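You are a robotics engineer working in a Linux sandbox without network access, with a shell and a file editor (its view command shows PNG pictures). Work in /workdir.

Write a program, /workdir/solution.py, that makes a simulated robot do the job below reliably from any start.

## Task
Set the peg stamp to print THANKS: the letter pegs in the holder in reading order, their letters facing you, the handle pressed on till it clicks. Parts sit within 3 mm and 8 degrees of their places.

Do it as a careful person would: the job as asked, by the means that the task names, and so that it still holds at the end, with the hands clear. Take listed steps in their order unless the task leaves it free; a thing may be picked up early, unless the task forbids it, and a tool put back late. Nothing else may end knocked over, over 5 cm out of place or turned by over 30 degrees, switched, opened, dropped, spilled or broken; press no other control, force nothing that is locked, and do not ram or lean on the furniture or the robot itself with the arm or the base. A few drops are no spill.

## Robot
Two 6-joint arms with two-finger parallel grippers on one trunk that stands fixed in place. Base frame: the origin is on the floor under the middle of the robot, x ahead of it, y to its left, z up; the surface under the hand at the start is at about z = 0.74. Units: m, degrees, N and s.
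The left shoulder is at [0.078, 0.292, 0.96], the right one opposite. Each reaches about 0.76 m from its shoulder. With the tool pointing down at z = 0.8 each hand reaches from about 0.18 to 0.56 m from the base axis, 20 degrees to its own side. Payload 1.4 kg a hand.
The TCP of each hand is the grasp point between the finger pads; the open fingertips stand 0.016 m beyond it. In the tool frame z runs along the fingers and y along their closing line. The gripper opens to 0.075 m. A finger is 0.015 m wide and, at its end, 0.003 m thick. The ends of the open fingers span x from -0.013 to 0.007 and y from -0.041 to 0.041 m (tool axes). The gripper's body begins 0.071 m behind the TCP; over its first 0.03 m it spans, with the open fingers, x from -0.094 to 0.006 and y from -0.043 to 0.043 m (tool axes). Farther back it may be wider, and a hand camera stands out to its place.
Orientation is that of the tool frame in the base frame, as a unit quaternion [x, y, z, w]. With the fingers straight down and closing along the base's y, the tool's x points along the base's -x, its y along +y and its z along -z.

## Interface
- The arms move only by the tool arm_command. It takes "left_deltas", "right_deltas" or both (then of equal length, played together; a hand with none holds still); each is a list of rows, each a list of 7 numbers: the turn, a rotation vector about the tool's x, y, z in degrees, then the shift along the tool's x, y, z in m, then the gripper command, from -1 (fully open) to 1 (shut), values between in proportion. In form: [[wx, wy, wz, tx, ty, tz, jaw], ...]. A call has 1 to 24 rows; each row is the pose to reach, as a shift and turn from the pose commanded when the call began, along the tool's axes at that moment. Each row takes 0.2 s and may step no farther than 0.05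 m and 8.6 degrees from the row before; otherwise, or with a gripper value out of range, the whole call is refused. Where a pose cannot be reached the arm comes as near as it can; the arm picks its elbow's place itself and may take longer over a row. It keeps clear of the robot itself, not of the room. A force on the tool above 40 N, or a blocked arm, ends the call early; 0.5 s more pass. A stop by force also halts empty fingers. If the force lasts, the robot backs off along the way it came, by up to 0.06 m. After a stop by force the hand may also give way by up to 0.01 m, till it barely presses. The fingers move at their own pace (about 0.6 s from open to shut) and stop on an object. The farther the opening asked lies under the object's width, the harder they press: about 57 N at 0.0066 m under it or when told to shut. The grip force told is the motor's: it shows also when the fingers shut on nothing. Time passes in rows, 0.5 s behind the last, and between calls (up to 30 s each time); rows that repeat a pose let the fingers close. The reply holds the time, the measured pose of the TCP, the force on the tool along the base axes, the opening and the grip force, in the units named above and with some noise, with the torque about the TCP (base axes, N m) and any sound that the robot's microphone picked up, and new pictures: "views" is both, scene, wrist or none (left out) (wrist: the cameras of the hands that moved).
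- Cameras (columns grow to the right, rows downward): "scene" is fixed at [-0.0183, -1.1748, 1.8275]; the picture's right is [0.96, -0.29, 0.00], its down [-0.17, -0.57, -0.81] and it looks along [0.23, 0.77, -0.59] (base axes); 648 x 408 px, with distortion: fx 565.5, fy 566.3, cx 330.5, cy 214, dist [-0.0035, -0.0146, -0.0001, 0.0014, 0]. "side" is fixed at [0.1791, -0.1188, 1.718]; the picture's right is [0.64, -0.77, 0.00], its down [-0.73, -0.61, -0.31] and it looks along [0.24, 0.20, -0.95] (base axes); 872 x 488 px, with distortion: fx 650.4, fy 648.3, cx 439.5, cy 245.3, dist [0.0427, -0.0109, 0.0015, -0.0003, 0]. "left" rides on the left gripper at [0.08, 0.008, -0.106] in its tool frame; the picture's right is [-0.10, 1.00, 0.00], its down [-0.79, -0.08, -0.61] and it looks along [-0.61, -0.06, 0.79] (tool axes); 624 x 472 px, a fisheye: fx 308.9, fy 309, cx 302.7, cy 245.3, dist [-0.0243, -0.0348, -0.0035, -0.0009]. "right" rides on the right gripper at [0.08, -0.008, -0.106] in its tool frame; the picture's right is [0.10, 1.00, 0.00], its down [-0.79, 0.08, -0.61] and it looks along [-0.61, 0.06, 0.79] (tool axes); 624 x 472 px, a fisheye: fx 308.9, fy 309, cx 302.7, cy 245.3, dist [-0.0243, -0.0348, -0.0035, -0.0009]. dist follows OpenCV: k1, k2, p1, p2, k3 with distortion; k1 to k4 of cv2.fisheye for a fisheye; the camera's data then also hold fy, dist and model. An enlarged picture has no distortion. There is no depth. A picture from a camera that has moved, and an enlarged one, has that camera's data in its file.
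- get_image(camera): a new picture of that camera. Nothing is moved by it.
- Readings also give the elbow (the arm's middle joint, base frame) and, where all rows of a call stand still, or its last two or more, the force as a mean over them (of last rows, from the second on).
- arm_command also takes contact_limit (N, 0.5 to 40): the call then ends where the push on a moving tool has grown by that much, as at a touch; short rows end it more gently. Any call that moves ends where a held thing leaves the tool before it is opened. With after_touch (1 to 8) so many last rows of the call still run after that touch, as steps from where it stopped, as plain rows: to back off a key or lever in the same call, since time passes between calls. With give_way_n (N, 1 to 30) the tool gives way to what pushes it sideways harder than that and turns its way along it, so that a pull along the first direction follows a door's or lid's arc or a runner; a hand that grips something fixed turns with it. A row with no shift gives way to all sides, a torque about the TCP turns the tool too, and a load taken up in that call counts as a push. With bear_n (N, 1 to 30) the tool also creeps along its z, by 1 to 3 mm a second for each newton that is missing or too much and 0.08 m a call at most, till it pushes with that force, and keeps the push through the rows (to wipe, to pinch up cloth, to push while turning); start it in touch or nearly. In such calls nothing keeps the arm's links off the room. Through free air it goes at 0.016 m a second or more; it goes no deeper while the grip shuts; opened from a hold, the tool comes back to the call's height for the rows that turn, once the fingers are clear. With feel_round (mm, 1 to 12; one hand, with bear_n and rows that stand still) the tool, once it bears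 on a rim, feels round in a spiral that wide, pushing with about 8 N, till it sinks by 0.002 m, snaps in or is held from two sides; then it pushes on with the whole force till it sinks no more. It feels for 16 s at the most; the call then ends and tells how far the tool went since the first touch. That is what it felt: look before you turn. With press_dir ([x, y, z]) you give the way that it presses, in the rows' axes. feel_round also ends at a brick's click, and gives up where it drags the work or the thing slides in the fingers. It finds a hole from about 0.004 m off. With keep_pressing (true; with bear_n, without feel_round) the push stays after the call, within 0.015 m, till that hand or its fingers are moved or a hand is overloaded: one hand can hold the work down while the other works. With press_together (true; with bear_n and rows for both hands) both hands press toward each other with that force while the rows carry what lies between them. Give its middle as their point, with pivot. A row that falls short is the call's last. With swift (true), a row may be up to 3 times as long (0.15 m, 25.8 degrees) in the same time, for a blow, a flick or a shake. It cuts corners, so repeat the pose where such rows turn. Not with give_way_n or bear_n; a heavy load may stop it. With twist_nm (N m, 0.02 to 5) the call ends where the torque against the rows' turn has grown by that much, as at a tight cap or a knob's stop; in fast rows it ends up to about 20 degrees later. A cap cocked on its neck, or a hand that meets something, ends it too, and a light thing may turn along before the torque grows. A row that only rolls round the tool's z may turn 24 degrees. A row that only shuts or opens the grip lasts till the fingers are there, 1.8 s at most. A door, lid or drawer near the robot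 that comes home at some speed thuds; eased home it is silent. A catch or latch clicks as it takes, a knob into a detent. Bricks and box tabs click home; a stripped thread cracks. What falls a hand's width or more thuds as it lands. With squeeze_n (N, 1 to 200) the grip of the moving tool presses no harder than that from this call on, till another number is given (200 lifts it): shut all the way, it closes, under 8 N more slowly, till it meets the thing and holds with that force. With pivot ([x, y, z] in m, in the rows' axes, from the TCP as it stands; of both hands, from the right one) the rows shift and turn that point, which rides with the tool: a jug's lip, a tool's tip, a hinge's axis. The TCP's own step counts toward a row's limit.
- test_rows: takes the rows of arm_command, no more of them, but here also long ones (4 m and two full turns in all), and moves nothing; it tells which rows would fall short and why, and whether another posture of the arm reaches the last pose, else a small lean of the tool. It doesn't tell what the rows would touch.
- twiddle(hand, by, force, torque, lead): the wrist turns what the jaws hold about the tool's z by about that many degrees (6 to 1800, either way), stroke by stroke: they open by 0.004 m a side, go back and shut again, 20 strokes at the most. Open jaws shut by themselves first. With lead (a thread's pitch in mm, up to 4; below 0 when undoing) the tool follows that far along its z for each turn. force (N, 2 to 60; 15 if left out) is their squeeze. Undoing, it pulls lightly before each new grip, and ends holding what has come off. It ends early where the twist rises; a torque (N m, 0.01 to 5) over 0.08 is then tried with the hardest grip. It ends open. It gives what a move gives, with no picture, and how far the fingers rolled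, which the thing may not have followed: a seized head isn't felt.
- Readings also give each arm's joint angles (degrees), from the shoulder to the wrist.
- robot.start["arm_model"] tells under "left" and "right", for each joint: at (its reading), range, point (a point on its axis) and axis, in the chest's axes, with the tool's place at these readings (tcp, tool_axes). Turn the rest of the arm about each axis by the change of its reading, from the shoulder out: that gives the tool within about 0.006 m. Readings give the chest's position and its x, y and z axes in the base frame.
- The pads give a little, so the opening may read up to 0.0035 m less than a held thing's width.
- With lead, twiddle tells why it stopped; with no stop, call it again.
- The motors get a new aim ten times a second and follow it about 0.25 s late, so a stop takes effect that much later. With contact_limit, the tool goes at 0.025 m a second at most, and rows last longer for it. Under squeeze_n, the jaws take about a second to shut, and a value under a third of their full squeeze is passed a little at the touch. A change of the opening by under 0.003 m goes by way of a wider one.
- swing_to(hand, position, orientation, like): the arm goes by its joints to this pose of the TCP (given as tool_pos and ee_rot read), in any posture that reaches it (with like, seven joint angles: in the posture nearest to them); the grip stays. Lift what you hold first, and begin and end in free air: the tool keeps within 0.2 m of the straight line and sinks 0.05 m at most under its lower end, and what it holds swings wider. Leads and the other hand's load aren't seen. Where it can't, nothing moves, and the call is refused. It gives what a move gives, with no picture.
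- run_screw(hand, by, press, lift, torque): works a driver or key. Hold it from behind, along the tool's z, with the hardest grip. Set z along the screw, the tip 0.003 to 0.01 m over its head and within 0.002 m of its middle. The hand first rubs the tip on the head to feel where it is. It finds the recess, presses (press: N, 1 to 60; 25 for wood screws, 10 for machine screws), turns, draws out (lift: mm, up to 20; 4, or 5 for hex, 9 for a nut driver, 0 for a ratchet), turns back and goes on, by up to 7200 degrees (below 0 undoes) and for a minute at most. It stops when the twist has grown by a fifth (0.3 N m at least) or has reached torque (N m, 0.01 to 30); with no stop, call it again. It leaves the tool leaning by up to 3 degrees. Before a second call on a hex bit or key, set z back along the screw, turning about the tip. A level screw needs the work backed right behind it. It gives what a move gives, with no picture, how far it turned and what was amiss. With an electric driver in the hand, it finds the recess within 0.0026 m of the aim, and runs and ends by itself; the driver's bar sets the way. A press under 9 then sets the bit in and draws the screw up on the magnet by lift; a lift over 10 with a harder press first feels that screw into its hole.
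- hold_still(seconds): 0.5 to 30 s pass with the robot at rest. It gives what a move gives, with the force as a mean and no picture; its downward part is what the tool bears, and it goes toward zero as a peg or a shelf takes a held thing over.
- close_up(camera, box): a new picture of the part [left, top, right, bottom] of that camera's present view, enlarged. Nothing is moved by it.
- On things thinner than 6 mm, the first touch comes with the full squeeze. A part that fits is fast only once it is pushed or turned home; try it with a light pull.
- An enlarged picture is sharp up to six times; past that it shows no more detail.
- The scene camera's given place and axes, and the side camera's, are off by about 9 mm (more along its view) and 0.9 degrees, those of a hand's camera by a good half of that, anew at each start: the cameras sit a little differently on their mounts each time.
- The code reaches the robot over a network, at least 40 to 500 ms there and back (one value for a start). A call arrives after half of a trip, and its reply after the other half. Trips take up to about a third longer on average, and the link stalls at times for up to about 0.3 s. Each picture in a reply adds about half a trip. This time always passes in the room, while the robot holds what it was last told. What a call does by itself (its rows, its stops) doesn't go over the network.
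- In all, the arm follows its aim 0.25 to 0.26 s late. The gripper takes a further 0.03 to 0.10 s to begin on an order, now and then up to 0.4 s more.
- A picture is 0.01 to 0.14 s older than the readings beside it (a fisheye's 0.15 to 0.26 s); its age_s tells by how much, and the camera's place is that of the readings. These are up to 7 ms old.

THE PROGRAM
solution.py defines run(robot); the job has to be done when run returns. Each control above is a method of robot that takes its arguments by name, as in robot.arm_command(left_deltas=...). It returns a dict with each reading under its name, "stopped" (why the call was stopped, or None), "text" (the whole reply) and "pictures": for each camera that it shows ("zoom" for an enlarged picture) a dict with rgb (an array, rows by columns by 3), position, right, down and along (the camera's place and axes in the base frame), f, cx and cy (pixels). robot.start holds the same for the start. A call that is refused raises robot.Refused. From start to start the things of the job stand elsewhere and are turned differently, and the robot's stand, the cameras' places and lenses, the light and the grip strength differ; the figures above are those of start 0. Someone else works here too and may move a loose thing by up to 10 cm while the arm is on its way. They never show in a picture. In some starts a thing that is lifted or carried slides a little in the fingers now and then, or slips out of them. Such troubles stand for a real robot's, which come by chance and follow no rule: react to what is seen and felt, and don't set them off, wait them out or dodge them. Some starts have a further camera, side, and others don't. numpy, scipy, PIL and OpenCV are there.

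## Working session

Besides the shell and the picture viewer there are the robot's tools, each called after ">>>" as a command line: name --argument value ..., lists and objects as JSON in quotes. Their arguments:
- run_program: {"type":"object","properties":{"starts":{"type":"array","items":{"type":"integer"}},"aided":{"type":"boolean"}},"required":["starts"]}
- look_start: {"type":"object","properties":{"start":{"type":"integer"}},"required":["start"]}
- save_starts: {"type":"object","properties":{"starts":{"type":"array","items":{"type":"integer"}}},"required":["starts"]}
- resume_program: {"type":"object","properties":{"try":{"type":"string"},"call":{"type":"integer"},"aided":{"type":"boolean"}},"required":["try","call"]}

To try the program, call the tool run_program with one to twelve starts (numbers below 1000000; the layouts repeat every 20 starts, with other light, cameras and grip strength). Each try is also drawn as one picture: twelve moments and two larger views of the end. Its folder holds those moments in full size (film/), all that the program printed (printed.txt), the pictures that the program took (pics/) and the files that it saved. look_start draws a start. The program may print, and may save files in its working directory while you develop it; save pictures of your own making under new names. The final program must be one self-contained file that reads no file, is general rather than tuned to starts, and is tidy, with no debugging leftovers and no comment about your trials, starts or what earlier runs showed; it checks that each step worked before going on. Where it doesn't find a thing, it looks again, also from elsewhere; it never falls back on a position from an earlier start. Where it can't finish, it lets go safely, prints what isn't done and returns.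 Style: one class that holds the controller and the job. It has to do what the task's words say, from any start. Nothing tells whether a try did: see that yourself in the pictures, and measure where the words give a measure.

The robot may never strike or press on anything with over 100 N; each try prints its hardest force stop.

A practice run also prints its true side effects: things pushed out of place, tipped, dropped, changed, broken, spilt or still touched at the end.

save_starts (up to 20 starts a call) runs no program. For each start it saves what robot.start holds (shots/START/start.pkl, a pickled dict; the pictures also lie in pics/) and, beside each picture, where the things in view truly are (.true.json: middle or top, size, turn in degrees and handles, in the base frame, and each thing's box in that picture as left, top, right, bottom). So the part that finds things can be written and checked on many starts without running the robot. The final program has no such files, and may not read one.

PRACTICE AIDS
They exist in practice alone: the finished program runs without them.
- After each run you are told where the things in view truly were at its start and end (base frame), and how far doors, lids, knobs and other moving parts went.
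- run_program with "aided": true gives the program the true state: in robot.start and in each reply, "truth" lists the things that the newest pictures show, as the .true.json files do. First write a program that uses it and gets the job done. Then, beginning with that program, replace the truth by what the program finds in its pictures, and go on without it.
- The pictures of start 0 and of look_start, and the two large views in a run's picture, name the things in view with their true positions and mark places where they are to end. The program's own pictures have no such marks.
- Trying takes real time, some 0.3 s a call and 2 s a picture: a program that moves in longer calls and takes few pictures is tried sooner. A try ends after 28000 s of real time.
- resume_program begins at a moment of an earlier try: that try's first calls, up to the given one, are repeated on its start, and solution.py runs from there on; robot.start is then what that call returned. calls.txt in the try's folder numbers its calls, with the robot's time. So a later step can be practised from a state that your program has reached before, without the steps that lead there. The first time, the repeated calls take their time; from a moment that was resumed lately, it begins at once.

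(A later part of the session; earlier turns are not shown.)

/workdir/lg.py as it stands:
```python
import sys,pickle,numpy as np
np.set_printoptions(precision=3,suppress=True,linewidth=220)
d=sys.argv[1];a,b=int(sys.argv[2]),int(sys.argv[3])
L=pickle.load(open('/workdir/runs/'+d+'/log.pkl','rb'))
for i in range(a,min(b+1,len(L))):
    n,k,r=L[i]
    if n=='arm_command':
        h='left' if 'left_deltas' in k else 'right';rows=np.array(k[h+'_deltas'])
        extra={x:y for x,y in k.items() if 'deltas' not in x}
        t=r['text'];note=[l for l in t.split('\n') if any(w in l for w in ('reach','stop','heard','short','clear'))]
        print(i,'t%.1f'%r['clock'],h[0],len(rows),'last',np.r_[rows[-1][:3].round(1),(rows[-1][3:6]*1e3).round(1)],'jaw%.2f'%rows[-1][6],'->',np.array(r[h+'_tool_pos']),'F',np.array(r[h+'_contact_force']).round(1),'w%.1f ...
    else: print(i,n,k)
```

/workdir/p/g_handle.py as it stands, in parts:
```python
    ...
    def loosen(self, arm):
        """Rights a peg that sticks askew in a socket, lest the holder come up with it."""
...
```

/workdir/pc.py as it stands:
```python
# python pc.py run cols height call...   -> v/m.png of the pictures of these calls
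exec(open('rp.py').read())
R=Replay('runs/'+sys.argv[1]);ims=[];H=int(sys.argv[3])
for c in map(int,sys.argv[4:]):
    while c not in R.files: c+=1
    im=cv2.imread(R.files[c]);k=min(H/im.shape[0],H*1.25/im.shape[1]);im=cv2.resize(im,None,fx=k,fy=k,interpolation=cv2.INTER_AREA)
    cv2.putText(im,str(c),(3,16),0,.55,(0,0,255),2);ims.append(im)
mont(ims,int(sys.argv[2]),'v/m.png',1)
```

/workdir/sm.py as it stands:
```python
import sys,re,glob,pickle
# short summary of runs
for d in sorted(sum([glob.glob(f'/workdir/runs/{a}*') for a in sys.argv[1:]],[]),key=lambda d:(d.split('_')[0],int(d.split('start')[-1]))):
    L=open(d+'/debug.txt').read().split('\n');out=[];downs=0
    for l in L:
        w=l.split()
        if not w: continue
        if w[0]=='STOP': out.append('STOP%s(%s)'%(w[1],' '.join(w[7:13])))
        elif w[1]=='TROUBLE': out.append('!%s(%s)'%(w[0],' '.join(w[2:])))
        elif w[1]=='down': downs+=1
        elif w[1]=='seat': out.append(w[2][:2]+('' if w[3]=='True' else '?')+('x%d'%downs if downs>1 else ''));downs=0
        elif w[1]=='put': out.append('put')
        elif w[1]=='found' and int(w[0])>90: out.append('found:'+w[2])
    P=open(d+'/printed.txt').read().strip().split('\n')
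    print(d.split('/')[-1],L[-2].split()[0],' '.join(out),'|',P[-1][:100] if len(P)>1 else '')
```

>>> run_program --starts '[21,22,29,30,37,38,42,26]' --aided true

```text
start 21: the program ran to its end; ended at 592 s after 312 calls; force stops 0; side effects: none; picture: runs/020_start21/film.png
truly, at the start (base frame, m): letter peg middle [0.322, -0.054, 0.761], turned 19.0 degrees; letter peg middle [0.506, -0.116, 0.761], turned 58.0 degrees; letter peg middle [0.49, 0.139, 0.761], turned -40.0 degrees; letter peg middle [0.277, 0.328, 0.761], turned -68.0 degrees; letter peg middle [0.257, 0.122, 0.761], turned -13.0 degrees; letter peg middle [0.257, -0.09, 0.761], turned 45.0 degrees; stamp handle middle [0.462, 0.021, 0.79], turned -99.0 degrees; letter rack middle [0.375, 0.25, 0.75], turned -90.0 degrees; letter rack middle [0.375, -0.12, 0.75], turned -90.0 degrees; peg holder middle [0.375, 0.065, 0.758], turned -90.0 degrees; pink postal box right inner wall middle [0.323, 0.468, 0.741], turned to 0.0 degrees (shut 90.0, open 0.0); handle rest middle [0.462, 0.021, 0.749], turned -99.0 degrees; pink postal box right wall top middle [0.323, 0.494, 0.741], turned to 0.0 degrees (shut 90.0, open 0.0); pink postal box right outer wall middle [0.323, 0.52, 0.741], turned to 0.0 degrees (shut 90.0, open 0.0); pink postal box right back ear middle [0.399, 0.524, 0.741], turned to 0.0 degrees (shut 90.0, open 0.0); pink postal box right front ear middle [0.247, 0.524, 0.741], turned to -0.0 degrees (shut 90.0, open 0.0)
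truly, at the end (base frame, m): letter peg middle [0.376, 0.114, 0.767], turned -90.0 degrees; letter peg middle [0.375, 0.094, 0.767], turned -90.0 degrees; letter peg middle [0.375, 0.075, 0.767], turned -90.0 degrees; letter peg middle [0.375, 0.054, 0.767], turned -90.0 degrees; letter peg middle [0.375, 0.035, 0.767], turned -90.0 degrees; letter peg middle [0.375, 0.015, 0.767], turned -90.0 degrees; stamp handle middle [0.375, 0.065, 0.8], turned 90.0 degrees; pink postal box right inner wall middle [0.323, 0.468, 0.741], turned to 0.0 degrees (shut 90.0, open 0.0); pink postal box right front ear middle [0.247, 0.524, 0.741], turned to -0.0 degrees (shut 90.0, open 0.0); pink postal box right wall top middle [0.323, 0.494, 0.741], turned to 0.0 degrees (shut 90.0, open 0.0); pink postal box right outer wall middle [0.323, 0.52, 0.741], turned to 0.0 degrees (shut 90.0, open 0.0); pink postal box right back ear middle [0.399, 0.524, 0.741], turned to 0.0 degrees (shut 90.0, open 0.0); pink postal box front wall middle [0.246, 0.635, 0.741], turned to 0.0 degrees (shut 90.0, open 0.0); dispenser rod middle [0.472, -0.391, 0.766], turned -57.0 degrees; letter rack middle [0.375, 0.25, 0.75], turned -90.0 degrees; pink postal box middle [0.323, 0.635, 0.741], turned -90.0 degrees
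truly, parts that move: pink postal box right inner wall turns from 90 (shut) to 0 (open) degrees: 0 at the start, 0 to 0 on the way, 0 at the end; pink postal box right wall top turns from 90 (shut) to 0 (open) degrees: 0 at the start, 0 to 0 on the way, 0 at the end; pink postal box right outer wall turns from 90 (shut) to 0 (open) degrees: 0 at the start, 0 to 0 on the way, 0 at the end; pink postal box right back ear turns from 90 (shut) to 0 (open) degrees: 0 at the start, 0 to 0 on the way, 0 at the end; pink postal box right front ear turns from 90 (shut) to 0 (open) degrees: -0 at the start, -0 to -0 on the way, -0 at the end; pink postal box right lid wing turns from 90 (shut) to 0 (open) degrees: 0 at the start, 0 to 0 on the way, 0 at the end; pink postal box front wall turns from 90 (shut) to 0 (open) degrees: 0 at the start, 0 to 0 on the way, 0 at the end
The stamp is set to THANKS.

start 22: the program ran to its end; ended at 902 s after 452 calls; force stops 0; side effects: none; picture: runs/020_start22/film.png
truly, at the start (base frame, m): letter peg middle [0.402, 0.178, 0.761], turned 75.0 degrees; letter peg middle [0.552, -0.339, 0.761], turned -154.0 degrees; letter peg middle [0.466, -0.324, 0.748], turned 58.0 degrees; letter peg middle [0.266, -0.13, 0.761], turned 157.0 degrees; letter peg middle [0.325, -0.003, 0.761], turned 128.0 degrees; letter peg middle [0.336, -0.108, 0.761], turned 127.0 degrees; stamp handle middle [0.557, 0.07, 0.753], turned 51.0 degrees; peg holder middle [0.425, -0.085, 0.758], turned -90.0 degrees; letter rack middle [0.425, 0.1, 0.75], turned -90.0 degrees; handle rest middle [0.525, -0.085, 0.749], turned -90.0 degrees; letter rack middle [0.496, -0.265, 0.75], turned -78.0 degrees; pink postal box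 right inner wall middle [0.373, 0.318, 0.741], turned to 0.0 degrees (shut 90.0, open 0.0); pink postal box right wall top middle [0.373, 0.344, 0.741], turned to 0.0 degrees (shut 90.0, open 0.0); pink postal box right front ear middle [0.297, 0.374, 0.741], turned to -0.0 degrees (shut 90.0, open 0.0); pink postal box right outer wall middle [0.373, 0.37, 0.741], turned to 0.0 degrees (shut 90.0, open 0.0); pink postal box right back ear middle [0.449, 0.374, 0.741], turned to 0.0 degrees (shut 90.0, open 0.0)
truly, at the end (base frame, m): letter peg middle [0.425, -0.036, 0.767], turned -90.0 degrees; letter peg middle [0.425, -0.056, 0.767], turned -90.0 degrees; letter peg middle [0.425, -0.076, 0.767], turned -90.0 degrees; letter peg middle [0.425, -0.095, 0.767], turned -90.0 degrees; letter peg middle [0.425, -0.115, 0.767], turned -89.0 degrees; letter peg middle [0.425, -0.135, 0.767], turned -90.0 degrees; stamp handle middle [0.425, -0.085, 0.8], turned 90.0 degrees; pink postal box front wall middle [0.296, 0.485, 0.741], turned to 0.0 degrees (shut 90.0, open 0.0); pink postal box right front ear middle [0.297, 0.374, 0.741], turned to -0.0 degrees (shut 90.0, open 0.0); pink postal box middle [0.373, 0.485, 0.741], turned -90.0 degrees; pink postal box right outer wall middle [0.373, 0.37, 0.741], turned to 0.0 degrees (shut 90.0, open 0.0); pink postal box right wall top middle [0.373, 0.344, 0.741], turned to 0.0 degrees (shut 90.0, open 0.0); pink postal box left front ear middle [0.297, 0.596, 0.741], turned to -0.0 degrees (shut 90.0, open 0.0); pink postal box right inner wall middle [0.373, 0.318, 0.741], turned to 0.0 degrees (shut 90.0, open 0.0); pink postal box left outer wall middle [0.373, 0.6, 0.741], turned to 0.0 degrees (shut 90.0,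 open 0.0); pink postal box back wall middle [0.451, 0.485, 0.741], turned to -0.0 degrees (shut 90.0, open 0.0)
truly, parts that move: pink postal box right inner wall turns from 90 (shut) to 0 (open) degrees: 0 at the start, 0 to 0 on the way, 0 at the end; pink postal box right wall top turns from 90 (shut) to 0 (open) degrees: 0 at the start, 0 to 0 on the way, 0 at the end; pink postal box right front ear turns from 90 (shut) to 0 (open) degrees: -0 at the start, -0 to -0 on the way, -0 at the end; pink postal box right outer wall turns from 90 (shut) to 0 (open) degrees: 0 at the start, 0 to 0 on the way, 0 at the end; pink postal box right back ear turns from 90 (shut) to 0 (open) degrees: 0 at the start, 0 to 0 on the way, 0 at the end; pink postal box front wall turns from 90 (shut) to 0 (open) degrees: 0 at the start, 0 to 0 on the way, 0 at the end; pink postal box left front ear turns from 90 (shut) to 0 (open) degrees: -0 at the start, -0 to -0 on the way, -0 at the end; pink postal box left outer wall turns from 90 (shut) to 0 (open) degrees: 0 at the start, 0 to 0 on the way, 0 at the end
The stamp is set to THANKS.

start 29: the program ran to its end; ended at 789 s after 383 calls; force stops 0; side effects: none; picture: runs/020_start29/film.png
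truly, at the start (base frame, m): letter peg middle [0.397, 0.32, 0.761], turned -113.0 degrees; letter peg middle [0.306, -0.051, 0.761], turned 77.0 degrees; letter peg middle [0.534, 0.044, 0.761], turned -25.0 degrees; letter peg middle [0.274, 0.057, 0.761], turned 139.0 degrees; letter peg middle [0.269, -0.021, 0.761], turned -83.0 degrees; letter peg middle [0.337, 0.321, 0.761], turned -20.0 degrees; stamp handle middle [0.497, -0.193, 0.753], turned 87.0 degrees; letter rack middle [0.375, 0.2, 0.75], turned -90.0 degrees; letter rack middle [0.375, -0.17, 0.75], turned -90.0 degrees; peg holder middle [0.375, 0.015, 0.758], turned -90.0 degrees; handle rest middle [0.475, 0.015, 0.749], turned -90.0 degrees; pink postal box right inner wall middle [0.323, 0.418, 0.741], turned to 0.0 degrees (shut 90.0, open 0.0); pink postal box right wall top middle [0.323, 0.444, 0.741], turned to 0.0 degrees (shut 90.0, open 0.0); pink postal box right outer wall middle [0.323, 0.47, 0.741], turned to 0.0 degrees (shut 90.0, open 0.0); pink postal box right back ear middle [0.399, 0.474, 0.741], turned to 0.0 degrees (shut 90.0, open 0.0); pink postal box right front ear middle [0.247, 0.474, 0.741], turned to -0.0 degrees (shut 90.0, open 0.0)
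truly, at the end (base frame, m): letter peg middle [0.375, 0.064, 0.767], turned -90.0 degrees; letter peg middle [0.375, 0.044, 0.767], turned -90.0 degrees; letter peg middle [0.375, 0.025, 0.767], turned -90.0 degrees; letter peg middle [0.375, 0.005, 0.767], turned -90.0 degrees; letter peg middle [0.375, -0.015, 0.767], turned -90.0 degrees; letter peg middle [0.376, -0.035, 0.767], turned -90.0 degrees; stamp handle middle [0.375, 0.015, 0.8], turned 90.0 degrees; pink postal box right front ear middle [0.247, 0.474, 0.741], turned to -0.0 degrees (shut 90.0, open 0.0); pink postal box right wall top middle [0.323, 0.444, 0.741], turned to 0.0 degrees (shut 90.0, open 0.0); pink postal box right inner wall middle [0.323, 0.418, 0.741], turned to 0.0 degrees (shut 90.0, open 0.0); pink postal box right outer wall middle [0.323, 0.47, 0.741], turned to 0.0 degrees (shut 90.0, open 0.0); pink postal box front wall middle [0.246, 0.585, 0.741], turned to 0.0 degrees (shut 90.0, open 0.0); pink postal box right back ear middle [0.399, 0.474, 0.741], turned to 0.0 degrees (shut 90.0, open 0.0); pink postal box middle [0.323, 0.585, 0.741], turned -90.0 degrees; dispenser rod middle [0.472, -0.441, 0.766], turned -57.0 degrees; pink postal box back wall middle [0.4, 0.585, 0.741], turned to -0.0 degrees (shut 90.0, open 0.0)
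truly, parts that move: pink postal box right inner wall turns from 90 (shut) to 0 (open) degrees: 0 at the start, 0 to 0 on the way, 0 at the end; pink postal box right wall top turns from 90 (shut) to 0 (open) degrees: 0 at the start, 0 to 0 on the way, 0 at the end; pink postal box right outer wall turns from 90 (shut) to 0 (open) degrees: 0 at the start, 0 to 0 on the way, 0 at the end; pink postal box right back ear turns from 90 (shut) to 0 (open) degrees: 0 at the start, 0 to 0 on the way, 0 at the end; pink postal box right front ear turns from 90 (shut) to 0 (open) degrees: -0 at the start, -0 to -0 on the way, -0 at the end; pink postal box front wall turns from 90 (shut) to 0 (open) degrees: 0 at the start, 0 to 0 on the way, 0 at the end; pink postal box back wall turns from 90 (shut) to 0 (open) degrees: -0 at the start, -0 to -0 on the way, -0 at the end; pink postal box right lid wing turns from 90 (shut) to 0 (open) degrees: 0 at the start, 0 to 0 on the way, 0 at the end
The stamp is set to THANKS.

start 30: the program ran to its end; ended at 557 s after 311 calls; force stops 0; side effects: none; picture: runs/020_start30/film.png
truly, at the start (base frame, m): letter peg middle [0.264, 0.229, 0.761], turned -16.0 degrees; letter peg middle [0.556, -0.163, 0.761], turned 157.0 degrees; letter peg middle [0.351, 0.057, 0.761], turned -8.0 degrees; letter peg middle [0.361, 0.358, 0.761], turned -54.0 degrees; letter peg middle [0.467, 0.188, 0.761], turned -13.0 degrees; letter peg middle [0.35, 0.178, 0.761], turned -148.0 degrees; stamp handle middle [0.487, -0.012, 0.753], turned -69.0 degrees; letter rack middle [0.425, 0.25, 0.75], turned -90.0 degrees; peg holder middle [0.425, 0.065, 0.758], turned -90.0 degrees; dispenser rod middle [0.522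, -0.391, 0.766], turned -57.0 degrees; pink postal box right inner wall middle [0.373, 0.468, 0.741], turned to 0.0 degrees (shut 90.0, open 0.0); rod rest middle [0.55, -0.395, 0.753], turned -90.0 degrees; pink postal box right wall top middle [0.373, 0.494, 0.741], turned to 0.0 degrees (shut 90.0, open 0.0); rod knob middle [0.576, -0.436, 0.764], turned 87.0 degrees; handle rest middle [0.525, 0.065, 0.749], turned -90.0 degrees; pink postal box right front ear middle [0.297, 0.524, 0.741], turned to -0.0 degrees (shut 90.0, open 0.0)
truly, at the end (base frame, m): letter peg middle [0.425, 0.114, 0.767], turned -90.0 degrees; letter peg middle [0.426, 0.094, 0.767], turned -90.0 degrees; letter peg middle [0.426, 0.075, 0.767], turned -90.0 degrees; letter peg middle [0.426, 0.055, 0.767], turned -90.0 degrees; letter peg middle [0.425, 0.035, 0.767], turned -90.0 degrees; letter peg middle [0.426, 0.016, 0.767], turned -89.0 degrees; stamp handle middle [0.425, 0.065, 0.8], turned 90.0 degrees; pink postal box right front ear middle [0.297, 0.524, 0.741], turned to -0.0 degrees (shut 90.0, open 0.0); pink postal box right inner wall middle [0.373, 0.468, 0.741], turned to 0.0 degrees (shut 90.0, open 0.0); pink postal box right wall top middle [0.373, 0.494, 0.741], turned to 0.0 degrees (shut 90.0, open 0.0); pink postal box right outer wall middle [0.373, 0.52, 0.741], turned to 0.0 degrees (shut 90.0, open 0.0); pink postal box front wall middle [0.296, 0.635, 0.741], turned to 0.0 degrees (shut 90.0, open 0.0); pink postal box right back ear middle [0.449, 0.524, 0.741], turned to 0.0 degrees (shut 90.0, open 0.0); pink postal box middle [0.373, 0.635, 0.741], turned -90.0 degrees; letter rack middle [0.425, 0.25, 0.75], turned -90.0 degrees; dispenser rod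 middle [0.522, -0.391, 0.766], turned -57.0 degrees
truly, parts that move: pink postal box right inner wall turns from 90 (shut) to 0 (open) degrees: 0 at the start, 0 to 0 on the way, 0 at the end; pink postal box right wall top turns from 90 (shut) to 0 (open) degrees: 0 at the start, 0 to 0 on the way, 0 at the end; pink postal box right front ear turns from 90 (shut) to 0 (open) degrees: -0 at the start, -0 to -0 on the way, -0 at the end; pink postal box right outer wall turns from 90 (shut) to 0 (open) degrees: 0 at the start, 0 to 0 on the way, 0 at the end; pink postal box right back ear turns from 90 (shut) to 0 (open) degrees: 0 at the start, 0 to 0 on the way, 0 at the end; pink postal box front wall turns from 90 (shut) to 0 (open) degrees: 0 at the start, 0 to 0 on the way, 0 at the end; pink postal box right lid wing turns from 90 (shut) to 0 (open) degrees: 0 at the start, 0 to 0 on the way, 0 at the end
The stamp is set to THANKS.

start 37: the program ran to its end; ended at 716 s after 368 calls; force stops 0; side effects: none; picture: runs/020_start37/film.png
truly, at the start (base frame, m): letter peg middle [0.395, 0.296, 0.761], turned -92.0 degrees; letter peg middle [0.577, -0.129, 0.761], turned -66.0 degrees; letter peg middle [0.32, -0.08, 0.761], turned -5.0 degrees; letter peg middle [0.362, -0.005, 0.761], turned 155.0 degrees; letter peg middle [0.336, 0.117, 0.761], turned 163.0 degrees; letter peg middle [0.556, 0.132, 0.761], turned 97.0 degrees; stamp handle middle [0.547, 0.264, 0.753], turned 125.0 degrees; letter rack middle [0.425, 0.2, 0.75], turned -90.0 degrees; dispenser rod middle [0.522, -0.441, 0.766], turned -57.0 degrees; pink postal box right inner wall middle [0.373, 0.418, 0.741], turned to 0.0 degrees (shut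 90.0, open 0.0); peg holder middle [0.425, 0.015, 0.758], turned -90.0 degrees; pink postal box right wall top middle [0.373, 0.444, 0.741], turned to 0.0 degrees (shut 90.0, open 0.0); rod rest middle [0.55, -0.445, 0.753], turned -90.0 degrees; letter rack middle [0.425, -0.17, 0.75], turned -90.0 degrees; pink postal box right outer wall middle [0.373, 0.47, 0.741], turned to 0.0 degrees (shut 90.0, open 0.0); pink postal box right front ear middle [0.297, 0.474, 0.741], turned to -0.0 degrees (shut 90.0, open 0.0)
truly, at the end (base frame, m): letter peg middle [0.425, 0.064, 0.767], turned -90.0 degrees; letter peg middle [0.425, 0.045, 0.767], turned -90.0 degrees; letter peg middle [0.425, 0.025, 0.767], turned -90.0 degrees; letter peg middle [0.426, 0.005, 0.767], turned -90.0 degrees; letter peg middle [0.426, -0.015, 0.767], turned -90.0 degrees; letter peg middle [0.426, -0.035, 0.767], turned -90.0 degrees; stamp handle middle [0.425, 0.015, 0.8], turned 90.0 degrees; pink postal box right front ear middle [0.297, 0.474, 0.741], turned to -0.0 degrees (shut 90.0, open 0.0); pink postal box right wall top middle [0.373, 0.444, 0.741], turned to 0.0 degrees (shut 90.0, open 0.0); pink postal box right outer wall middle [0.373, 0.47, 0.741], turned to 0.0 degrees (shut 90.0, open 0.0); pink postal box right inner wall middle [0.373, 0.418, 0.741], turned to 0.0 degrees (shut 90.0, open 0.0); pink postal box front wall middle [0.296, 0.585, 0.741], turned to 0.0 degrees (shut 90.0, open 0.0); pink postal box middle [0.373, 0.585, 0.741], turned -90.0 degrees; pink postal box right back ear middle [0.449, 0.474, 0.741], turned to 0.0 degrees (shut 90.0, open 0.0); pink postal box back wall middle [0.45, 0.585, 0.741], turned to -0.0 degrees (shut 90.0, open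 0.0); dispenser rod middle [0.522, -0.441, 0.766], turned -57.0 degrees
truly, parts that move: pink postal box right inner wall turns from 90 (shut) to 0 (open) degrees: 0 at the start, 0 to 0 on the way, 0 at the end; pink postal box right wall top turns from 90 (shut) to 0 (open) degrees: 0 at the start, 0 to 0 on the way, 0 at the end; pink postal box right outer wall turns from 90 (shut) to 0 (open) degrees: 0 at the start, 0 to 0 on the way, 0 at the end; pink postal box right front ear turns from 90 (shut) to 0 (open) degrees: -0 at the start, -0 to -0 on the way, -0 at the end; pink postal box right back ear turns from 90 (shut) to 0 (open) degrees: 0 at the start, 0 to 0 on the way, 0 at the end; pink postal box front wall turns from 90 (shut) to 0 (open) degrees: 0 at the start, 0 to 0 on the way, 0 at the end; pink postal box back wall turns from 90 (shut) to 0 (open) degrees: -0 at the start, -0 to -0 on the way, -0 at the end; pink postal box right lid wing turns from 90 (shut) to 0 (open) degrees: 0 at the start, 0 to 0 on the way, 0 at the end
The stamp is set to THANKS.

start 38: the program ran to its end; ended at 718 s after 366 calls; force stops 0; side effects: none; picture: runs/020_start38/film.png
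truly, at the start (base frame, m): letter peg middle [0.435, 0.045, 0.761], turned 62.0 degrees; letter peg middle [0.647, -0.211, 0.761], turned -156.0 degrees; letter peg middle [0.44, 0.004, 0.761], turned -134.0 degrees; letter peg middle [0.385, 0.115, 0.761], turned 32.0 degrees; letter peg middle [0.385, -0.068, 0.761], turned 116.0 degrees; letter peg middle [0.453, -0.043, 0.761], turned 176.0 degrees; stamp handle middle [0.577, -0.111, 0.764], turned 10.0 degrees; letter rack middle [0.525, 0.15, 0.75], turned -90.0 degrees; peg holder middle [0.525, -0.034, 0.758], turned -90.0 degrees; letter rack middle [0.525, -0.22, 0.75], turned -90.0 degrees; pink postal box right inner wall middle [0.473, 0.368, 0.741], turned to 0.0 degrees (shut 90.0, open 0.0); pink postal box right front ear middle [0.397, 0.424, 0.741], turned to -0.0 degrees (shut 90.0, open 0.0); pink postal box right wall top middle [0.473, 0.394, 0.741], turned to 0.0 degrees (shut 90.0, open 0.0); handle rest middle [0.625, -0.035, 0.749], turned -90.0 degrees; pink postal box right outer wall middle [0.473, 0.42, 0.741], turned to 0.0 degrees (shut 90.0, open 0.0)
truly, at the end (base frame, m): letter peg middle [0.525, 0.014, 0.767], turned -90.0 degrees; letter peg middle [0.526, -0.006, 0.767], turned -90.0 degrees; letter peg middle [0.526, -0.025, 0.767], turned -90.0 degrees; letter peg middle [0.525, -0.045, 0.767], turned -88.0 degrees; letter peg middle [0.526, -0.065, 0.767], turned -90.0 degrees; letter peg middle [0.525, -0.085, 0.767], turned -90.0 degrees; stamp handle middle [0.525, -0.036, 0.8], turned -90.0 degrees; pink postal box right front ear middle [0.397, 0.424, 0.741], turned to -0.0 degrees (shut 90.0, open 0.0); pink postal box front wall middle [0.396, 0.535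, 0.741], turned to 0.0 degrees (shut 90.0, open 0.0); pink postal box right outer wall middle [0.473, 0.42, 0.741], turned to 0.0 degrees (shut 90.0, open 0.0); pink postal box right wall top middle [0.473, 0.394, 0.741], turned to 0.0 degrees (shut 90.0, open 0.0); pink postal box right inner wall middle [0.473, 0.368, 0.741], turned to 0.0 degrees (shut 90.0, open 0.0); pink postal box middle [0.473, 0.535, 0.741], turned -90.0 degrees; pink postal box left front ear middle [0.397, 0.646, 0.741], turned to -0.0 degrees (shut 90.0, open 0.0); pink postal box left outer wall middle [0.473, 0.65, 0.741], turned to 0.0 degrees (shut 90.0, open 0.0); pink postal box right back ear middle [0.549, 0.424, 0.741], turned to 0.0 degrees (shut 90.0, open 0.0)
truly, parts that move: pink postal box right inner wall turns from 90 (shut) to 0 (open) degrees: 0 at the start, 0 to 0 on the way, 0 at the end; pink postal box right front ear turns from 90 (shut) to 0 (open) degrees: -0 at the start, -0 to -0 on the way, -0 at the end; pink postal box right wall top turns from 90 (shut) to 0 (open) degrees: 0 at the start, 0 to 0 on the way, 0 at the end; pink postal box right outer wall turns from 90 (shut) to 0 (open) degrees: 0 at the start, 0 to 0 on the way, 0 at the end; pink postal box right back ear turns from 90 (shut) to 0 (open) degrees: 0 at the start, 0 to 0 on the way, 0 at the end; pink postal box front wall turns from 90 (shut) to 0 (open) degrees: 0 at the start, 0 to 0 on the way, 0 at the end; pink postal box left front ear turns from 90 (shut) to 0 (open) degrees: -0 at the start, -0 to -0 on the way, -0 at the end; pink postal box left outer wall turns from 90 (shut) to 0 (open) degrees: 0 at the start, 0 to 0 on the way, 0 at the end
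The stamp is set to THANKS.

start 42: the program ran to its end; ended at 842 s after 417 calls; force stops 0; side effects: none; picture: runs/020_start42/film.png
truly, at the start (base frame, m): letter peg middle [0.402, 0.178, 0.761], turned 75.0 degrees; letter peg middle [0.552, -0.339, 0.761], turned -154.0 degrees; letter peg middle [0.466, -0.324, 0.748], turned 58.0 degrees; letter peg middle [0.266, -0.13, 0.761], turned 157.0 degrees; letter peg middle [0.325, -0.003, 0.761], turned 128.0 degrees; letter peg middle [0.336, -0.108, 0.761], turned 127.0 degrees; stamp handle middle [0.557, 0.07, 0.753], turned 51.0 degrees; letter rack middle [0.425, 0.1, 0.75], turned -90.0 degrees; dispenser rod middle [0.522, -0.541, 0.766], turned -57.0 degrees; peg holder middle [0.425, -0.085, 0.758], turned -90.0 degrees; pink postal box right inner wall middle [0.373, 0.318, 0.741], turned to 0.0 degrees (shut 90.0, open 0.0); pink postal box right wall top middle [0.373, 0.344, 0.741], turned to 0.0 degrees (shut 90.0, open 0.0); rod rest middle [0.55, -0.545, 0.753], turned -90.0 degrees; pink postal box right front ear middle [0.297, 0.374, 0.741], turned to -0.0 degrees (shut 90.0, open 0.0); pink postal box right outer wall middle [0.373, 0.37, 0.741], turned to 0.0 degrees (shut 90.0, open 0.0); letter rack middle [0.496, -0.265, 0.75], turned -78.0 degrees
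truly, at the end (base frame, m): letter peg middle [0.426, -0.035, 0.767], turned -90.0 degrees; letter peg middle [0.426, -0.055, 0.767], turned -90.0 degrees; letter peg middle [0.425, -0.075, 0.767], turned -90.0 degrees; letter peg middle [0.425, -0.095, 0.767], turned -90.0 degrees; letter peg middle [0.425, -0.115, 0.767], turned -90.0 degrees; letter peg middle [0.425, -0.134, 0.767], turned -90.0 degrees; stamp handle middle [0.425, -0.085, 0.8], turned 90.0 degrees; pink postal box front wall middle [0.296, 0.485, 0.741], turned to 0.0 degrees (shut 90.0, open 0.0); pink postal box right front ear middle [0.297, 0.374, 0.741], turned to -0.0 degrees (shut 90.0, open 0.0); pink postal box middle [0.373, 0.485, 0.741], turned -90.0 degrees; pink postal box right outer wall middle [0.373, 0.37, 0.741], turned to 0.0 degrees (shut 90.0, open 0.0); pink postal box right wall top middle [0.373, 0.344, 0.741], turned to 0.0 degrees (shut 90.0, open 0.0); pink postal box left front ear middle [0.297, 0.596, 0.741], turned to -0.0 degrees (shut 90.0, open 0.0); pink postal box right inner wall middle [0.373, 0.318, 0.741], turned to 0.0 degrees (shut 90.0, open 0.0); pink postal box left outer wall middle [0.373, 0.6, 0.741], turned to 0.0 degrees (shut 90.0, open 0.0); pink postal box back wall middle [0.451, 0.485, 0.741], turned to -0.0 degrees (shut 90.0, open 0.0)
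truly, parts that move: pink postal box right inner wall turns from 90 (shut) to 0 (open) degrees: 0 at the start, 0 to 0 on the way, 0 at the end; pink postal box right wall top turns from 90 (shut) to 0 (open) degrees: 0 at the start, 0 to 0 on the way, 0 at the end; pink postal box right front ear turns from 90 (shut) to 0 (open) degrees: -0 at the start, -0 to -0 on the way, -0 at the end; pink postal box right outer wall turns from 90 (shut) to 0 (open) degrees: 0 at the start, 0 to 0 on the way, 0 at the end; pink postal box right back ear turns from 90 (shut) to 0 (open) degrees: 0 at the start, 0 to 0 on the way, 0 at the end; pink postal box front wall turns from 90 (shut) to 0 (open) degrees: 0 at the start, 0 to 0 on the way, 0 at the end; pink postal box left front ear turns from 90 (shut) to 0 (open) degrees: -0 at the start, -0 to -0 on the way, -0 at the end; pink postal box left outer wall turns from 90 (shut) to 0 (open) degrees: 0 at the start, 0 to 0 on the way, 0 at the end
The stamp is set to THANKS.

start 26: the program ran to its end; ended at 874 s after 467 calls; force stops 0; side effects: none; picture: runs/020_start26/film.png
truly, at the start (base frame, m): letter peg middle [0.308, 0.117, 0.761], turned -124.0 degrees; letter peg middle [0.21, 0.194, 0.761], turned -8.0 degrees; letter peg middle [0.425, 0.177, 0.761], turned 97.0 degrees; letter peg middle [0.304, 0.028, 0.761], turned 142.0 degrees; letter peg middle [0.527, -0.123, 0.761], turned -80.0 degrees; letter peg middle [0.301, -0.015, 0.761], turned -44.0 degrees; stamp handle middle [0.44, 0.066, 0.765], turned -119.0 degrees; letter rack middle [0.375, 0.25, 0.75], turned -90.0 degrees; peg holder middle [0.375, 0.065, 0.758], turned -90.0 degrees; letter rack middle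 [0.375, -0.12, 0.75], turned -90.0 degrees; handle rest middle [0.475, 0.065, 0.749], turned -90.0 degrees; pink postal box right inner wall middle [0.323, 0.468, 0.741], turned to 0.0 degrees (shut 90.0, open 0.0); leaflet middle [0.672, 0.073, 0.873], turned -90.0 degrees; pink postal box right wall top middle [0.323, 0.494, 0.741], turned to 0.0 degrees (shut 90.0, open 0.0); pink postal box right outer wall middle [0.323, 0.52, 0.741], turned to 0.0 degrees (shut 90.0, open 0.0); pink postal box right back ear middle [0.399, 0.524, 0.741], turned to 0.0 degrees (shut 90.0, open 0.0)
truly, at the end (base frame, m): letter peg middle [0.375, 0.114, 0.767], turned -91.0 degrees; letter peg middle [0.376, 0.094, 0.767], turned -90.0 degrees; letter peg middle [0.375, 0.074, 0.767], turned -90.0 degrees; letter peg middle [0.376, 0.054, 0.767], turned -90.0 degrees; letter peg middle [0.376, 0.035, 0.767], turned -90.0 degrees; letter peg middle [0.376, 0.015, 0.767], turned -90.0 degrees; stamp handle middle [0.376, 0.064, 0.8], turned 90.0 degrees; pink postal box right inner wall middle [0.323, 0.468, 0.741], turned to 0.0 degrees (shut 90.0, open 0.0); pink postal box right front ear middle [0.247, 0.524, 0.741], turned to -0.0 degrees (shut 90.0, open 0.0); pink postal box right wall top middle [0.323, 0.494, 0.741], turned to 0.0 degrees (shut 90.0, open 0.0); pink postal box right outer wall middle [0.323, 0.52, 0.741], turned to 0.0 degrees (shut 90.0, open 0.0); pink postal box right back ear middle [0.399, 0.524, 0.741], turned to 0.0 degrees (shut 90.0, open 0.0); pink postal box front wall middle [0.246, 0.635, 0.741], turned to 0.0 degrees (shut 90.0, open 0.0); dispenser rod middle [0.472, -0.391, 0.766], turned -57.0 degrees; letter rack middle [0.375,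 0.25, 0.75], turned -90.0 degrees; pink postal box middle [0.323, 0.635, 0.741], turned -90.0 degrees
truly, parts that move: pink postal box right inner wall turns from 90 (shut) to 0 (open) degrees: 0 at the start, 0 to 0 on the way, 0 at the end; pink postal box right wall top turns from 90 (shut) to 0 (open) degrees: 0 at the start, 0 to 0 on the way, 0 at the end; pink postal box right outer wall turns from 90 (shut) to 0 (open) degrees: 0 at the start, 0 to 0 on the way, 0 at the end; pink postal box right back ear turns from 90 (shut) to 0 (open) degrees: 0 at the start, 0 to 0 on the way, 0 at the end; pink postal box right front ear turns from 90 (shut) to 0 (open) degrees: -0 at the start, -0 to -0 on the way, -0 at the end; pink postal box right lid wing turns from 90 (shut) to 0 (open) degrees: 0 at the start, 0 to 0 on the way, 0 at the end; pink postal box front wall turns from 90 (shut) to 0 (open) degrees: 0 at the start, 0 to 0 on the way, 0 at the end
The stamp is set to THANKS.
```

```bash
cd /workdir && python sm.py 020
for s in 21 22 29 30 37 38 42 26; do grep " down" runs/020_start$s/debug.txt | awk -v s=$s '{split($0,a,"|"); print s,$1,a[2]}' | tr '\n' ';' | sed 's/  */ /g' | cut -c1-620; echo; done
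```

```text
020_start21 310 Tx2 put H A N K S T H A N K S ha | 
020_start22 451 T H !141(A could not be measured) found:A put put !199(something is no longer where it was) found:K A N put K Sx2 T? H A N K S !369(the word is not set right) T? H A N K S !379(the word is not set right) T H A N K S put ha | 
020_start26 466 Tx2 !106(H is not as it was) H A N K !247(the fingers did not close well on S) !256(something is no longer where it was) found:S !276(S is not as it was) !287(S is not as it was) !297(S is not as it was) !307(S is not as it was) put put Sx2 T? H A N? K S !394(the word is not set right) T H A N K S put ha | 
020_start29 382 T put H Ax5 Nx2 K S T H A N K S put !323(handle has left the fingers) STOP324(hand): the held thing left the) found:handle !336(something is no longer where it was) found:handle ha | 
020_start30 310 T H Ax2 N K Sx2 T H A N K S? !249(the word is not set right) T H A N K S put ha | 
020_start37 367 Tx3 put H Ax2 Nx2 K put S T H A N K S put ha | 
020_start38 365 put T Hx2 A N K S T H A N? K S !287(the word is not set right) T H A N K S !303(handle is not as it was) put ha | 
020_start42 416 Tx3 Hx2 put !171(A is not as it was) !180(A is not as it was) !190(A is not as it was) !200(A is not as it was) put A Nx2 Kx3 S T H A N K S put ha | 
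21 94 1.6 -0.6 12.3] [0.4 0.5 3.6];21 95 1.4 -1.0 6.4] [ 1.8 -0.9 -0.8];21 121 -0.4 0.5 -1.1] [-1. -0.2 1. ];21 148 0.9 -0.4 7.9] [ 0.6 -0.3 0.8];21 179 1.1 -0.8 6.3] [-0.4 -0.6 0.4];21 210 -0.0 -0.7 6.6] [-0.2 -0.2 0.5];21 237 -0.1 0.4 6.5] [ 0.5 -0.1 0.6];21 266 0.2 0.2 6.7] [-0.2 -0.5 0.2];21 304 0.6 -0.6 -0.8] [ 1.4 -0.3 2.2];

22 89 0.5 -1.2 8.4] [ 0.6 -0.6 0.7];22 120 -0.2 0.2 8.5] [ 0. -0.2 1.1];22 167 0.4 0.5 0.4] [-1.8 -1.8 1.8];22 193 5.0 -0.3 3.9] [-1.5 0.6 2.1];22 233 -0.3 -0.3 6.8] [-1.1 0. 0. ];22 264 0.0 0.3 5.6] [-1. -0.3 -0.5];22 297 -2.1 2.5 1.3] [-1.6 -0.5 0.8];22 327 0.5 0.5 6.1] [-0.7 -0.7 0. ];22 359 0.1 -0.5 11.7] [0.7 1. 3.1];22 360 -0.2 0.1 7.5] [ 1.3 1.7 -0.6];22 416 2.6 0.8 0.7] [ 3.3 -6.1 1.9];22 445 -1.6 -0.7 -0.0] [ 0. -0.3 2.1];

29 95 0.5 -1.1 8.2] [-0.2 -0.4 0.5];29 119 -0.2 0.3 -0.9] [1. 0.6 2.3];29 148 0.2 -0.6 7.0] [-0.2 0. 0.8];29 183 1.6 -1.7 14.4] [ 0.7 -0.7 3.3];29 185 2.2 -3.9 14.6] [ 0.8 -0.7 3.3];29 186 2.6 -4.2 14.4] [1.1 0. 2.2];29 187 3.4 -4.7 14.1] [ 0.1 -0.1 2.7];29 192 0.6 -1.1 6.4] [-1.2 -0.4 1.6];29 222 -0.1 -0.5 14.0] [0.1 0.3 3.2];29 223 1.2 1.0 10.3] [ 0.8 1.2 -0.4];29 251 0.3 0.8 4.5] [0.4 1.6 0.5];29 280 -0.0 -0.4 10.9] [-0.8 1.6 -0.2];29 308 1.1 0.2 -0.5] [ 0.7 -0.1 1.2];29 376 1.2 0.5 -0.2] [ 0.1 -1.7 1.5];

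30 90 0.2 -0.5 7.0] [-0.4 -0.3 0.5];30 118 -1.6 0.9 6.4] [ 8.7 7.5 -1.6];30 147 0.2 0.1 14.4] [ 1.1 -1.3 5.1];30 148 1.6 -0.9 6.4] [ 3. -2.7 -1.4];30 176 0.4 0.4 5.1] [-2.1 1.4 0. ];30 205 0.3 -0.1 8.8] [0.5 0. 0.4];30 238 0.7 0.7 14.3] [0. 0.3 3.3];30 240 -0.4 1.2 5.7] [ 1.7 1.7 -1.3];30 275 -0.4 0.6 0.1] [-2.2 -0.9 1.5];30 303 -1.1 0.1 1.4] [-0.6 0.3 1.5];

37 86 -1.1 0.1 12.2] [-1.3 0.3 4.8];37 87 -0.4 0.0 12.5] [0. 1. 2.7];37 88 0.7 -1.9 6.5] [ 1.5 0. -1.6];37 113 0.7 -0.1 -0.9] [-0.2 -0.4 0.5];37 141 -0.5 -0.4 7.9] [-1.1 -0.9 1.1];37 177 0.4 -0.7 12.3] [-1.3 1.5 2.6];37 178 0.8 -1.1 7.1] [ 1.2 -1. -0.3];37 209 0.5 0.5 13.9] [-1.3 -0.4 3.8];37 210 0.8 1.8 7.2] [ 3.1 2.5 -1.2];37 242 2.0 2.2 7.4] [ 0.1 -0.2 0.3];37 269 0.2 -0.3 -0.5] [-0.8 0.5 1.3];37 299 1.6 1.3 8.6] [0.3 0.3 0.5];37 330 0.0 0.1 0.0] [ 1.8 -3.1 1.5];37 360 0.8 0.4 0.3] [-1. -1.9 2.2];

38 82 -0.4 0.6 -0.8] [-1.9 1.5 0.4];38 113 -0.5 -0.5 7.6] [-0.4 0.7 0.6];38 147 0.9 1.0 13.7] [-0.3 0.5 2.1];38 149 -0.5 1.4 5.7] [-9.9 -4. 0. ];38 179 0.2 0.3 8.6] [0.7 0.9 0.7];38 210 0.1 -0.9 6.5] [-12.4 4.5 0.8];38 245 0.6 0.1 5.3] [0.1 0.7 1. ];38 278 0.2 -0.1 9.7] [-0.3 -0.6 -0.2];38 328 -0.9 0.9 -1.9] [-0.6 -1.1 0.1];38 358 -2.0 -0.9 0.9] [0.6 0.3 1.1];

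42 89 0.4 0.5 13.7] [ 3. -2.8 3.6];42 90 1.2 -1.5 12.4] [ 0.5 -0.4 1.8];42 91 0.8 -1.5 5.9] [ 2. -2.2 -0.8];42 120 0.3 0.6 14.7] [-1.3 -0.6 4. ];42 122 0.6 2.6 5.7] [ 1.8 1.6 -1.3];42 157 -0.2 -1.5 0.5] [-2.5 -0.8 1.7];42 221 -1.4 2.2 0.4] [-0.2 -3.3 2. ];42 256 1.0 -0.6 7.9] [-0.1 -0.1 1.9];42 285 0.3 -0.2 14.0] [-1. 0.6 4.3];42 286 1.3 1.1 5.8] [ 2.1 1.9 -0.6];42 316 0.9 0.1 13.9] [-1.8 -0.2 3.2];42 317 1.4 -0.1 14.0] [1.8 1.5 3. ];42 318 1.8 0.7 7.8] [2. 1.4 0.1];42 348 1.3 1.9 6.8] [0.3 1.5 1.1];42 380 -2.5 0.3 0.1] [-0.2 0.9 2.5];42 410 1.4 1.2 0.5] [-2.6 -1.8 1.8];

26 90 0.4 -0.5 12.1] [ 0. -0.6 5.1];26 91 -0.8 -1.0 5.6] [ 1.7 -0.4 -0.9];26 130 -0.2 0.4 6.8] [-1.6 0.3 1.2];26 163 -0.4 0.0 7.2] [-1.4 0.4 0.9];26 195 1.1 1.3 11.1] [0.7 0.7 2.5];26 226 1.1 1.4 8.2] [0. 1.4 0.4];26 327 -0.8 -0.6 -0.0] [-1.4 0. 5.7];26 354 0.8 0.2 0.6] [-1.6 -0.4 4.3];26 384 0.2 -0.3 12.4] [ 1. -1. 2.2];26 385 0.3 -0.5 8.2] [-0.6 2.4 0.3];26 432 0.4 0.3 0.1] [-0.4 0.5 2.3];26 460 -1.7 0.7 0.0] [-1. 1. 3.3];
```

```bash
cd /workdir && grep -v settle runs/020_start26/debug.txt | awk '($1>=99 && $1<=112) || ($1>=234 && $1<=330)' | cut -c1-150; echo; grep -v settle runs/020_start42/debug.txt | awk '($1>=128 && $1<=222)' | cut -c1-150
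```

```text
100 letters H 0.9366 [-0.37  1.22  0.22  0.28 -0.55  0.    0.   -0.88]
100 plan H left [127.3 127.3 0.0|0.0 0.0 24.0]
104 pregrasp score 0.69 col 0.60 seen 90 sd [1.4 0.4 0.6|0.1 0.7 1.0] [0.3 0.6 -0.5|1.1 -1.9 0.2]
106 pregrasp score 0.37 col 0.36 seen 90 sd [2.1 0.6 1.1|0.2 1.0 1.4] [-0.1 0.6 -0.4|0.2 0.4 0.0]
106 TROUBLE H is not as it was
111 letters H 0.968 [ 2.47  0.29  1.2  -0.41 -0.91  0.    0.   -0.62]
111 plan H left [-110.4 -110.4 -29.6|0.0 -5.0 22.7]
235 letters S 0.968 [ 2.09 -0.7   0.92  0.24 -0.8  -0.89  0.    0.  ]
235 plan S right [127.3 -127.3 -0.0|0.0 0.0 24.0]
238 pregrasp score 0.97 col 0.87 seen 90 sd [0.4 0.3 0.6|0.1 0.4 0.8] [0.1 -0.0 -0.8|-1.3 -0.5 -1.0]
240 pregrasp score 0.97 col 0.92 seen 90 sd [0.5 0.3 0.6|0.1 0.4 0.7] [-0.2 -0.0 -0.2|0.1 -0.6 -0.9]
246 grip 0
247 TROUBLE the fingers did not close well on S
256 TROUBLE something is no longer where it was
264 found S [0.31 0.01 0.75] 2.018e-06
267 letters S 0.823 [ 0.67 -0.22 -0.37  0.79  0.    1.02 -0.91  0.  ]
271 letters S 0.8627 [ 0.14  0.51 -1.57  2.61  0.66  0.76 -1.18 -1.2 ]
271 plan S left [164.4 -0.0 73.2|-10.3 0.0 17.0]
274 pregrasp score 0.88 col 0.87 seen 21 sd [1.3 2.4 1.4|1.1 0.4 2.3] [0.1 0.0 0.5|-0.1 1.7 0.2]
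276 pregrasp score 0.00 col 0.00 seen 0 sd [2.5 2.5 2.5|2.5 2.5 2.5] [0.0 0.0 0.0|0.0 0.0 0.0]
276 TROUBLE S is not as it was
282 letters S 0.6752 [ 1.2   0.15  0.23 -0.63 -0.89  0.    0.   -0.82]
282 plan S left [164.4 -0.0 73.2|-10.3 0.0 17.0]
285 pregrasp score 0.88 col 0.87 seen 21 sd [1.3 2.4 1.4|1.1 0.4 2.3] [-0.8 -0.0 0.7|-0.4 -0.5 -0.2]
287 pregrasp score 0.00 col 0.00 seen 0 sd [2.5 2.5 2.5|2.5 2.5 2.5] [0.0 0.0 0.0|0.0 0.0 0.0]
287 TROUBLE S is not as it was
293 letters S 0.8023 [ 1.62  0.16  0.54 -0.64 -0.89  0.    0.   -0.84]
293 plan S left [166.3 -0.0 68.9|-9.2 0.0 9.2]
297 pregrasp score 0.00 col 0.00 seen 0 sd [2.5 2.5 2.5|2.5 2.5 2.5] [0.0 0.0 0.0|0.0 0.0 0.0]
297 TROUBLE S is not as it was
303 letters S 0.8334 [ 1.61  0.16  0.54 -0.64 -0.89  0.    0.   -0.84]
303 plan S left [166.3 -0.0 68.9|-9.2 0.0 9.2]
307 pregrasp score 0.00 col 0.00 seen 0 sd [2.5 2.5 2.5|2.5 2.5 2.5] [0.0 0.0 0.0|0.0 0.0 0.0]
307 TROUBLE S is not as it was
313 letters S 0.8334 [ 1.65  0.17  0.56 -0.64 -0.88  0.    0.   -0.84]
313 plan S left [0.0 90.0 0.0|-13.0 0.0 -10.0]
316 pregrasp score 0.90 col 0.89 seen 90 sd [0.3 0.8 1.0|0.8 0.1 0.5] [0.7 -1.9 -0.1|1.8 -0.3 0.9]
318 pregrasp score 0.87 col 0.85 seen 90 sd [0.3 0.9 0.6|1.1 0.1 0.8] [0.2 -0.1 -1.3|0.5 -0.2 0.4]
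320 grip 0.0151
322 load score 0.59 col 0.51 seen 23 sd [2.3 0.8 3.0|1.1 0.5 0.9] [0.2 0.3 -0.1|-1.1 0.5 -0.2]
322 load score 0.68 col 0.61 seen 31 sd [2.0 0.8 1.3|1.1 0.5 0.9] [-0.3 0.5 1.0|-1.4 0.6 -0.4]
322 deliver S 204 14.76 [0.24 0.23 0.75]
325 load score 0.69 col 0.51 seen 32 sd [1.5 0.7 1.1|1.0 0.4 0.8] [0.2 0.4 -0.6|-0.7 0.0 -0.6]
327 put down [0.1 0.2 -0.3|-0.8 -0.6 -0.0] [-1.4  0.   5.7]

128    read [ 1.16 -0.3   1.17  0.38  0.    0.    0.    0.  ]
128 seat H True score 0.94 col 0.85 seen 45 sd [1.2 0.7 0.7|0.2 0.7 0.9] [0.6 0.3 1.1|0.8 0.3 -0.6]
131 letters A 0.8641 [ 0.   -0.94  0.91  0.    0.71 -0.49 -0.16  0.69]
134 letters A 0.7651 [ 0.91  0.   -0.81 -1.9   0.52  1.38  0.57 -1.09]
137 letters A 0.7815 [ 1.38  0.54 -2.   -0.25  0.07  1.04 -2.82 -1.7 ]
140 letters A 0.7432 [ 1.39  0.54 -2.94 -0.26 -0.02  0.97 -3.89 -1.81]
143 letters A 0.6826 [ 0.39 -0.46 -4.84 -1.74 -0.01  0.99 -4.85 -2.29]
143 plan A right [69.3 69.3 -69.3|-0.0 13.0 10.0]
146 pregrasp score 0.91 col 0.83 seen 90 sd [0.7 0.3 0.5|0.1 0.6 0.3] [-0.2 0.4 -0.1|1.9 -2.3 -1.9]
148 pregrasp score 0.84 col 0.81 seen 90 sd [0.8 0.4 0.7|0.1 0.8 0.4] [-0.8 0.4 0.7|0.3 -0.7 0.3]
150 grip 0.0146
152 load score 0.85 col 0.82 seen 57 sd [0.6 0.5 0.7|0.1 0.6 0.4] [-0.0 -0.4 0.4|1.5 0.2 -1.1]
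152 deliver A 83 12.6 [ 0.3  -0.18  0.75]
155 load score 0.84 col 0.83 seen 57 sd [0.6 0.6 0.7|0.1 0.6 0.4] [-0.2 0.2 -0.4|0.0 -0.2 0.2]
157 put down [0.0 0.2 0.1|-0.2 -1.5 0.5] [-2.5 -0.8  1.7]
165 letters A 0.8748 [ 0.97  0.6  -0.58 -0.35  0.    0.   -0.9  -0.96]
168 letters A 0.7271 [ 2.88  1.15 -0.34 -0.71 -0.81  0.   -0.9  -1.87]
168 plan A left [102.8 -102.8 39.5|0.0 9.4 18.0]
171 pregrasp score 0.00 col 0.00 seen 0 sd [2.5 2.5 2.5|2.5 2.0 2.5] [-0.0 0.0 0.0|-0.0 -0.0 0.0]
171 TROUBLE A is not as it was
175 letters A 0.8541 [ 1.75  0.46  0.21 -0.41 -0.8   0.    0.   -0.92]
175 plan A left [102.8 -102.8 39.5|0.0 9.4 18.0]
178 pregrasp score 0.76 col 0.79 seen 17 sd [2.4 2.3 1.5|0.7 1.0 2.4] [0.3 0.2 0.9|0.1 1.1 -0.4]
180 pregrasp score 0.00 col 0.00 seen 0 sd [2.5 2.5 2.5|2.5 2.5 2.5] [0.0 0.0 0.0|0.0 0.0 0.0]
180 TROUBLE A is not as it was
185 letters A 0.8541 [ 1.69  0.45  0.18 -0.41 -0.8   0.    0.   -0.92]
185 plan A left [102.8 -102.8 39.5|0.0 9.4 18.0]
188 pregrasp score 0.80 col 0.71 seen 11 sd [2.4 2.3 1.7|0.7 1.0 2.4] [0.2 0.2 0.7|-0.0 0.6 -0.2]
190 pregrasp score 0.00 col 0.00 seen 0 sd [2.5 2.5 2.5|2.5 2.5 2.5] [0.0 0.0 0.0|0.0 0.0 0.0]
190 TROUBLE A is not as it was
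195 letters A 0.8952 [ 1.74  0.46  0.21 -0.41 -0.8   0.    0.   -0.92]
195 plan A left [102.8 -102.8 39.5|0.0 9.4 18.0]
198 pregrasp score 0.62 col 0.59 seen 4 sd [2.4 2.4 2.4|0.8 1.0 2.4] [0.2 -0.2 -0.0|0.5 0.9 -0.3]
200 pregrasp score 0.00 col 0.00 seen 0 sd [2.5 2.5 2.5|2.5 2.5 2.5] [0.0 0.0 0.0|0.0 0.0 0.0]
200 TROUBLE A is not as it was
205 letters A 0.802 [ 1.87  0.53  0.25 -0.38 -0.8   0.    0.   -0.92]
205 plan A right [69.3 69.3 -69.3|-0.0 13.0 10.0]
209 pregrasp score 0.92 col 0.91 seen 90 sd [0.7 0.3 0.5|0.1 0.7 0.3] [-1.5 1.1 1.4|0.5 -2.6 -1.0]
211 pregrasp score 0.84 col 0.87 seen 90 sd [0.8 0.4 0.8|0.1 0.8 0.5] [-0.5 -0.1 -0.6|-0.6 -1.0 -0.6]
213 grip 0.0149
215 load score 0.82 col 0.81 seen 51 sd [0.6 0.7 0.7|0.2 0.6 0.4] [0.4 -0.2 -1.1|1.3 0.7 1.2]
215 deliver A 28 9.343 [0.24 0.12 0.75]
219 load score 0.82 col 0.81 seen 51 sd [0.6 0.7 0.8|0.2 0.7 0.4] [0.0 -0.1 0.1|-0.0 0.2 -0.1]
221 put down [0.0 -0.1 -0.1|-1.4 2.2 0.4] [-0.2 -3.3  2. ]
```

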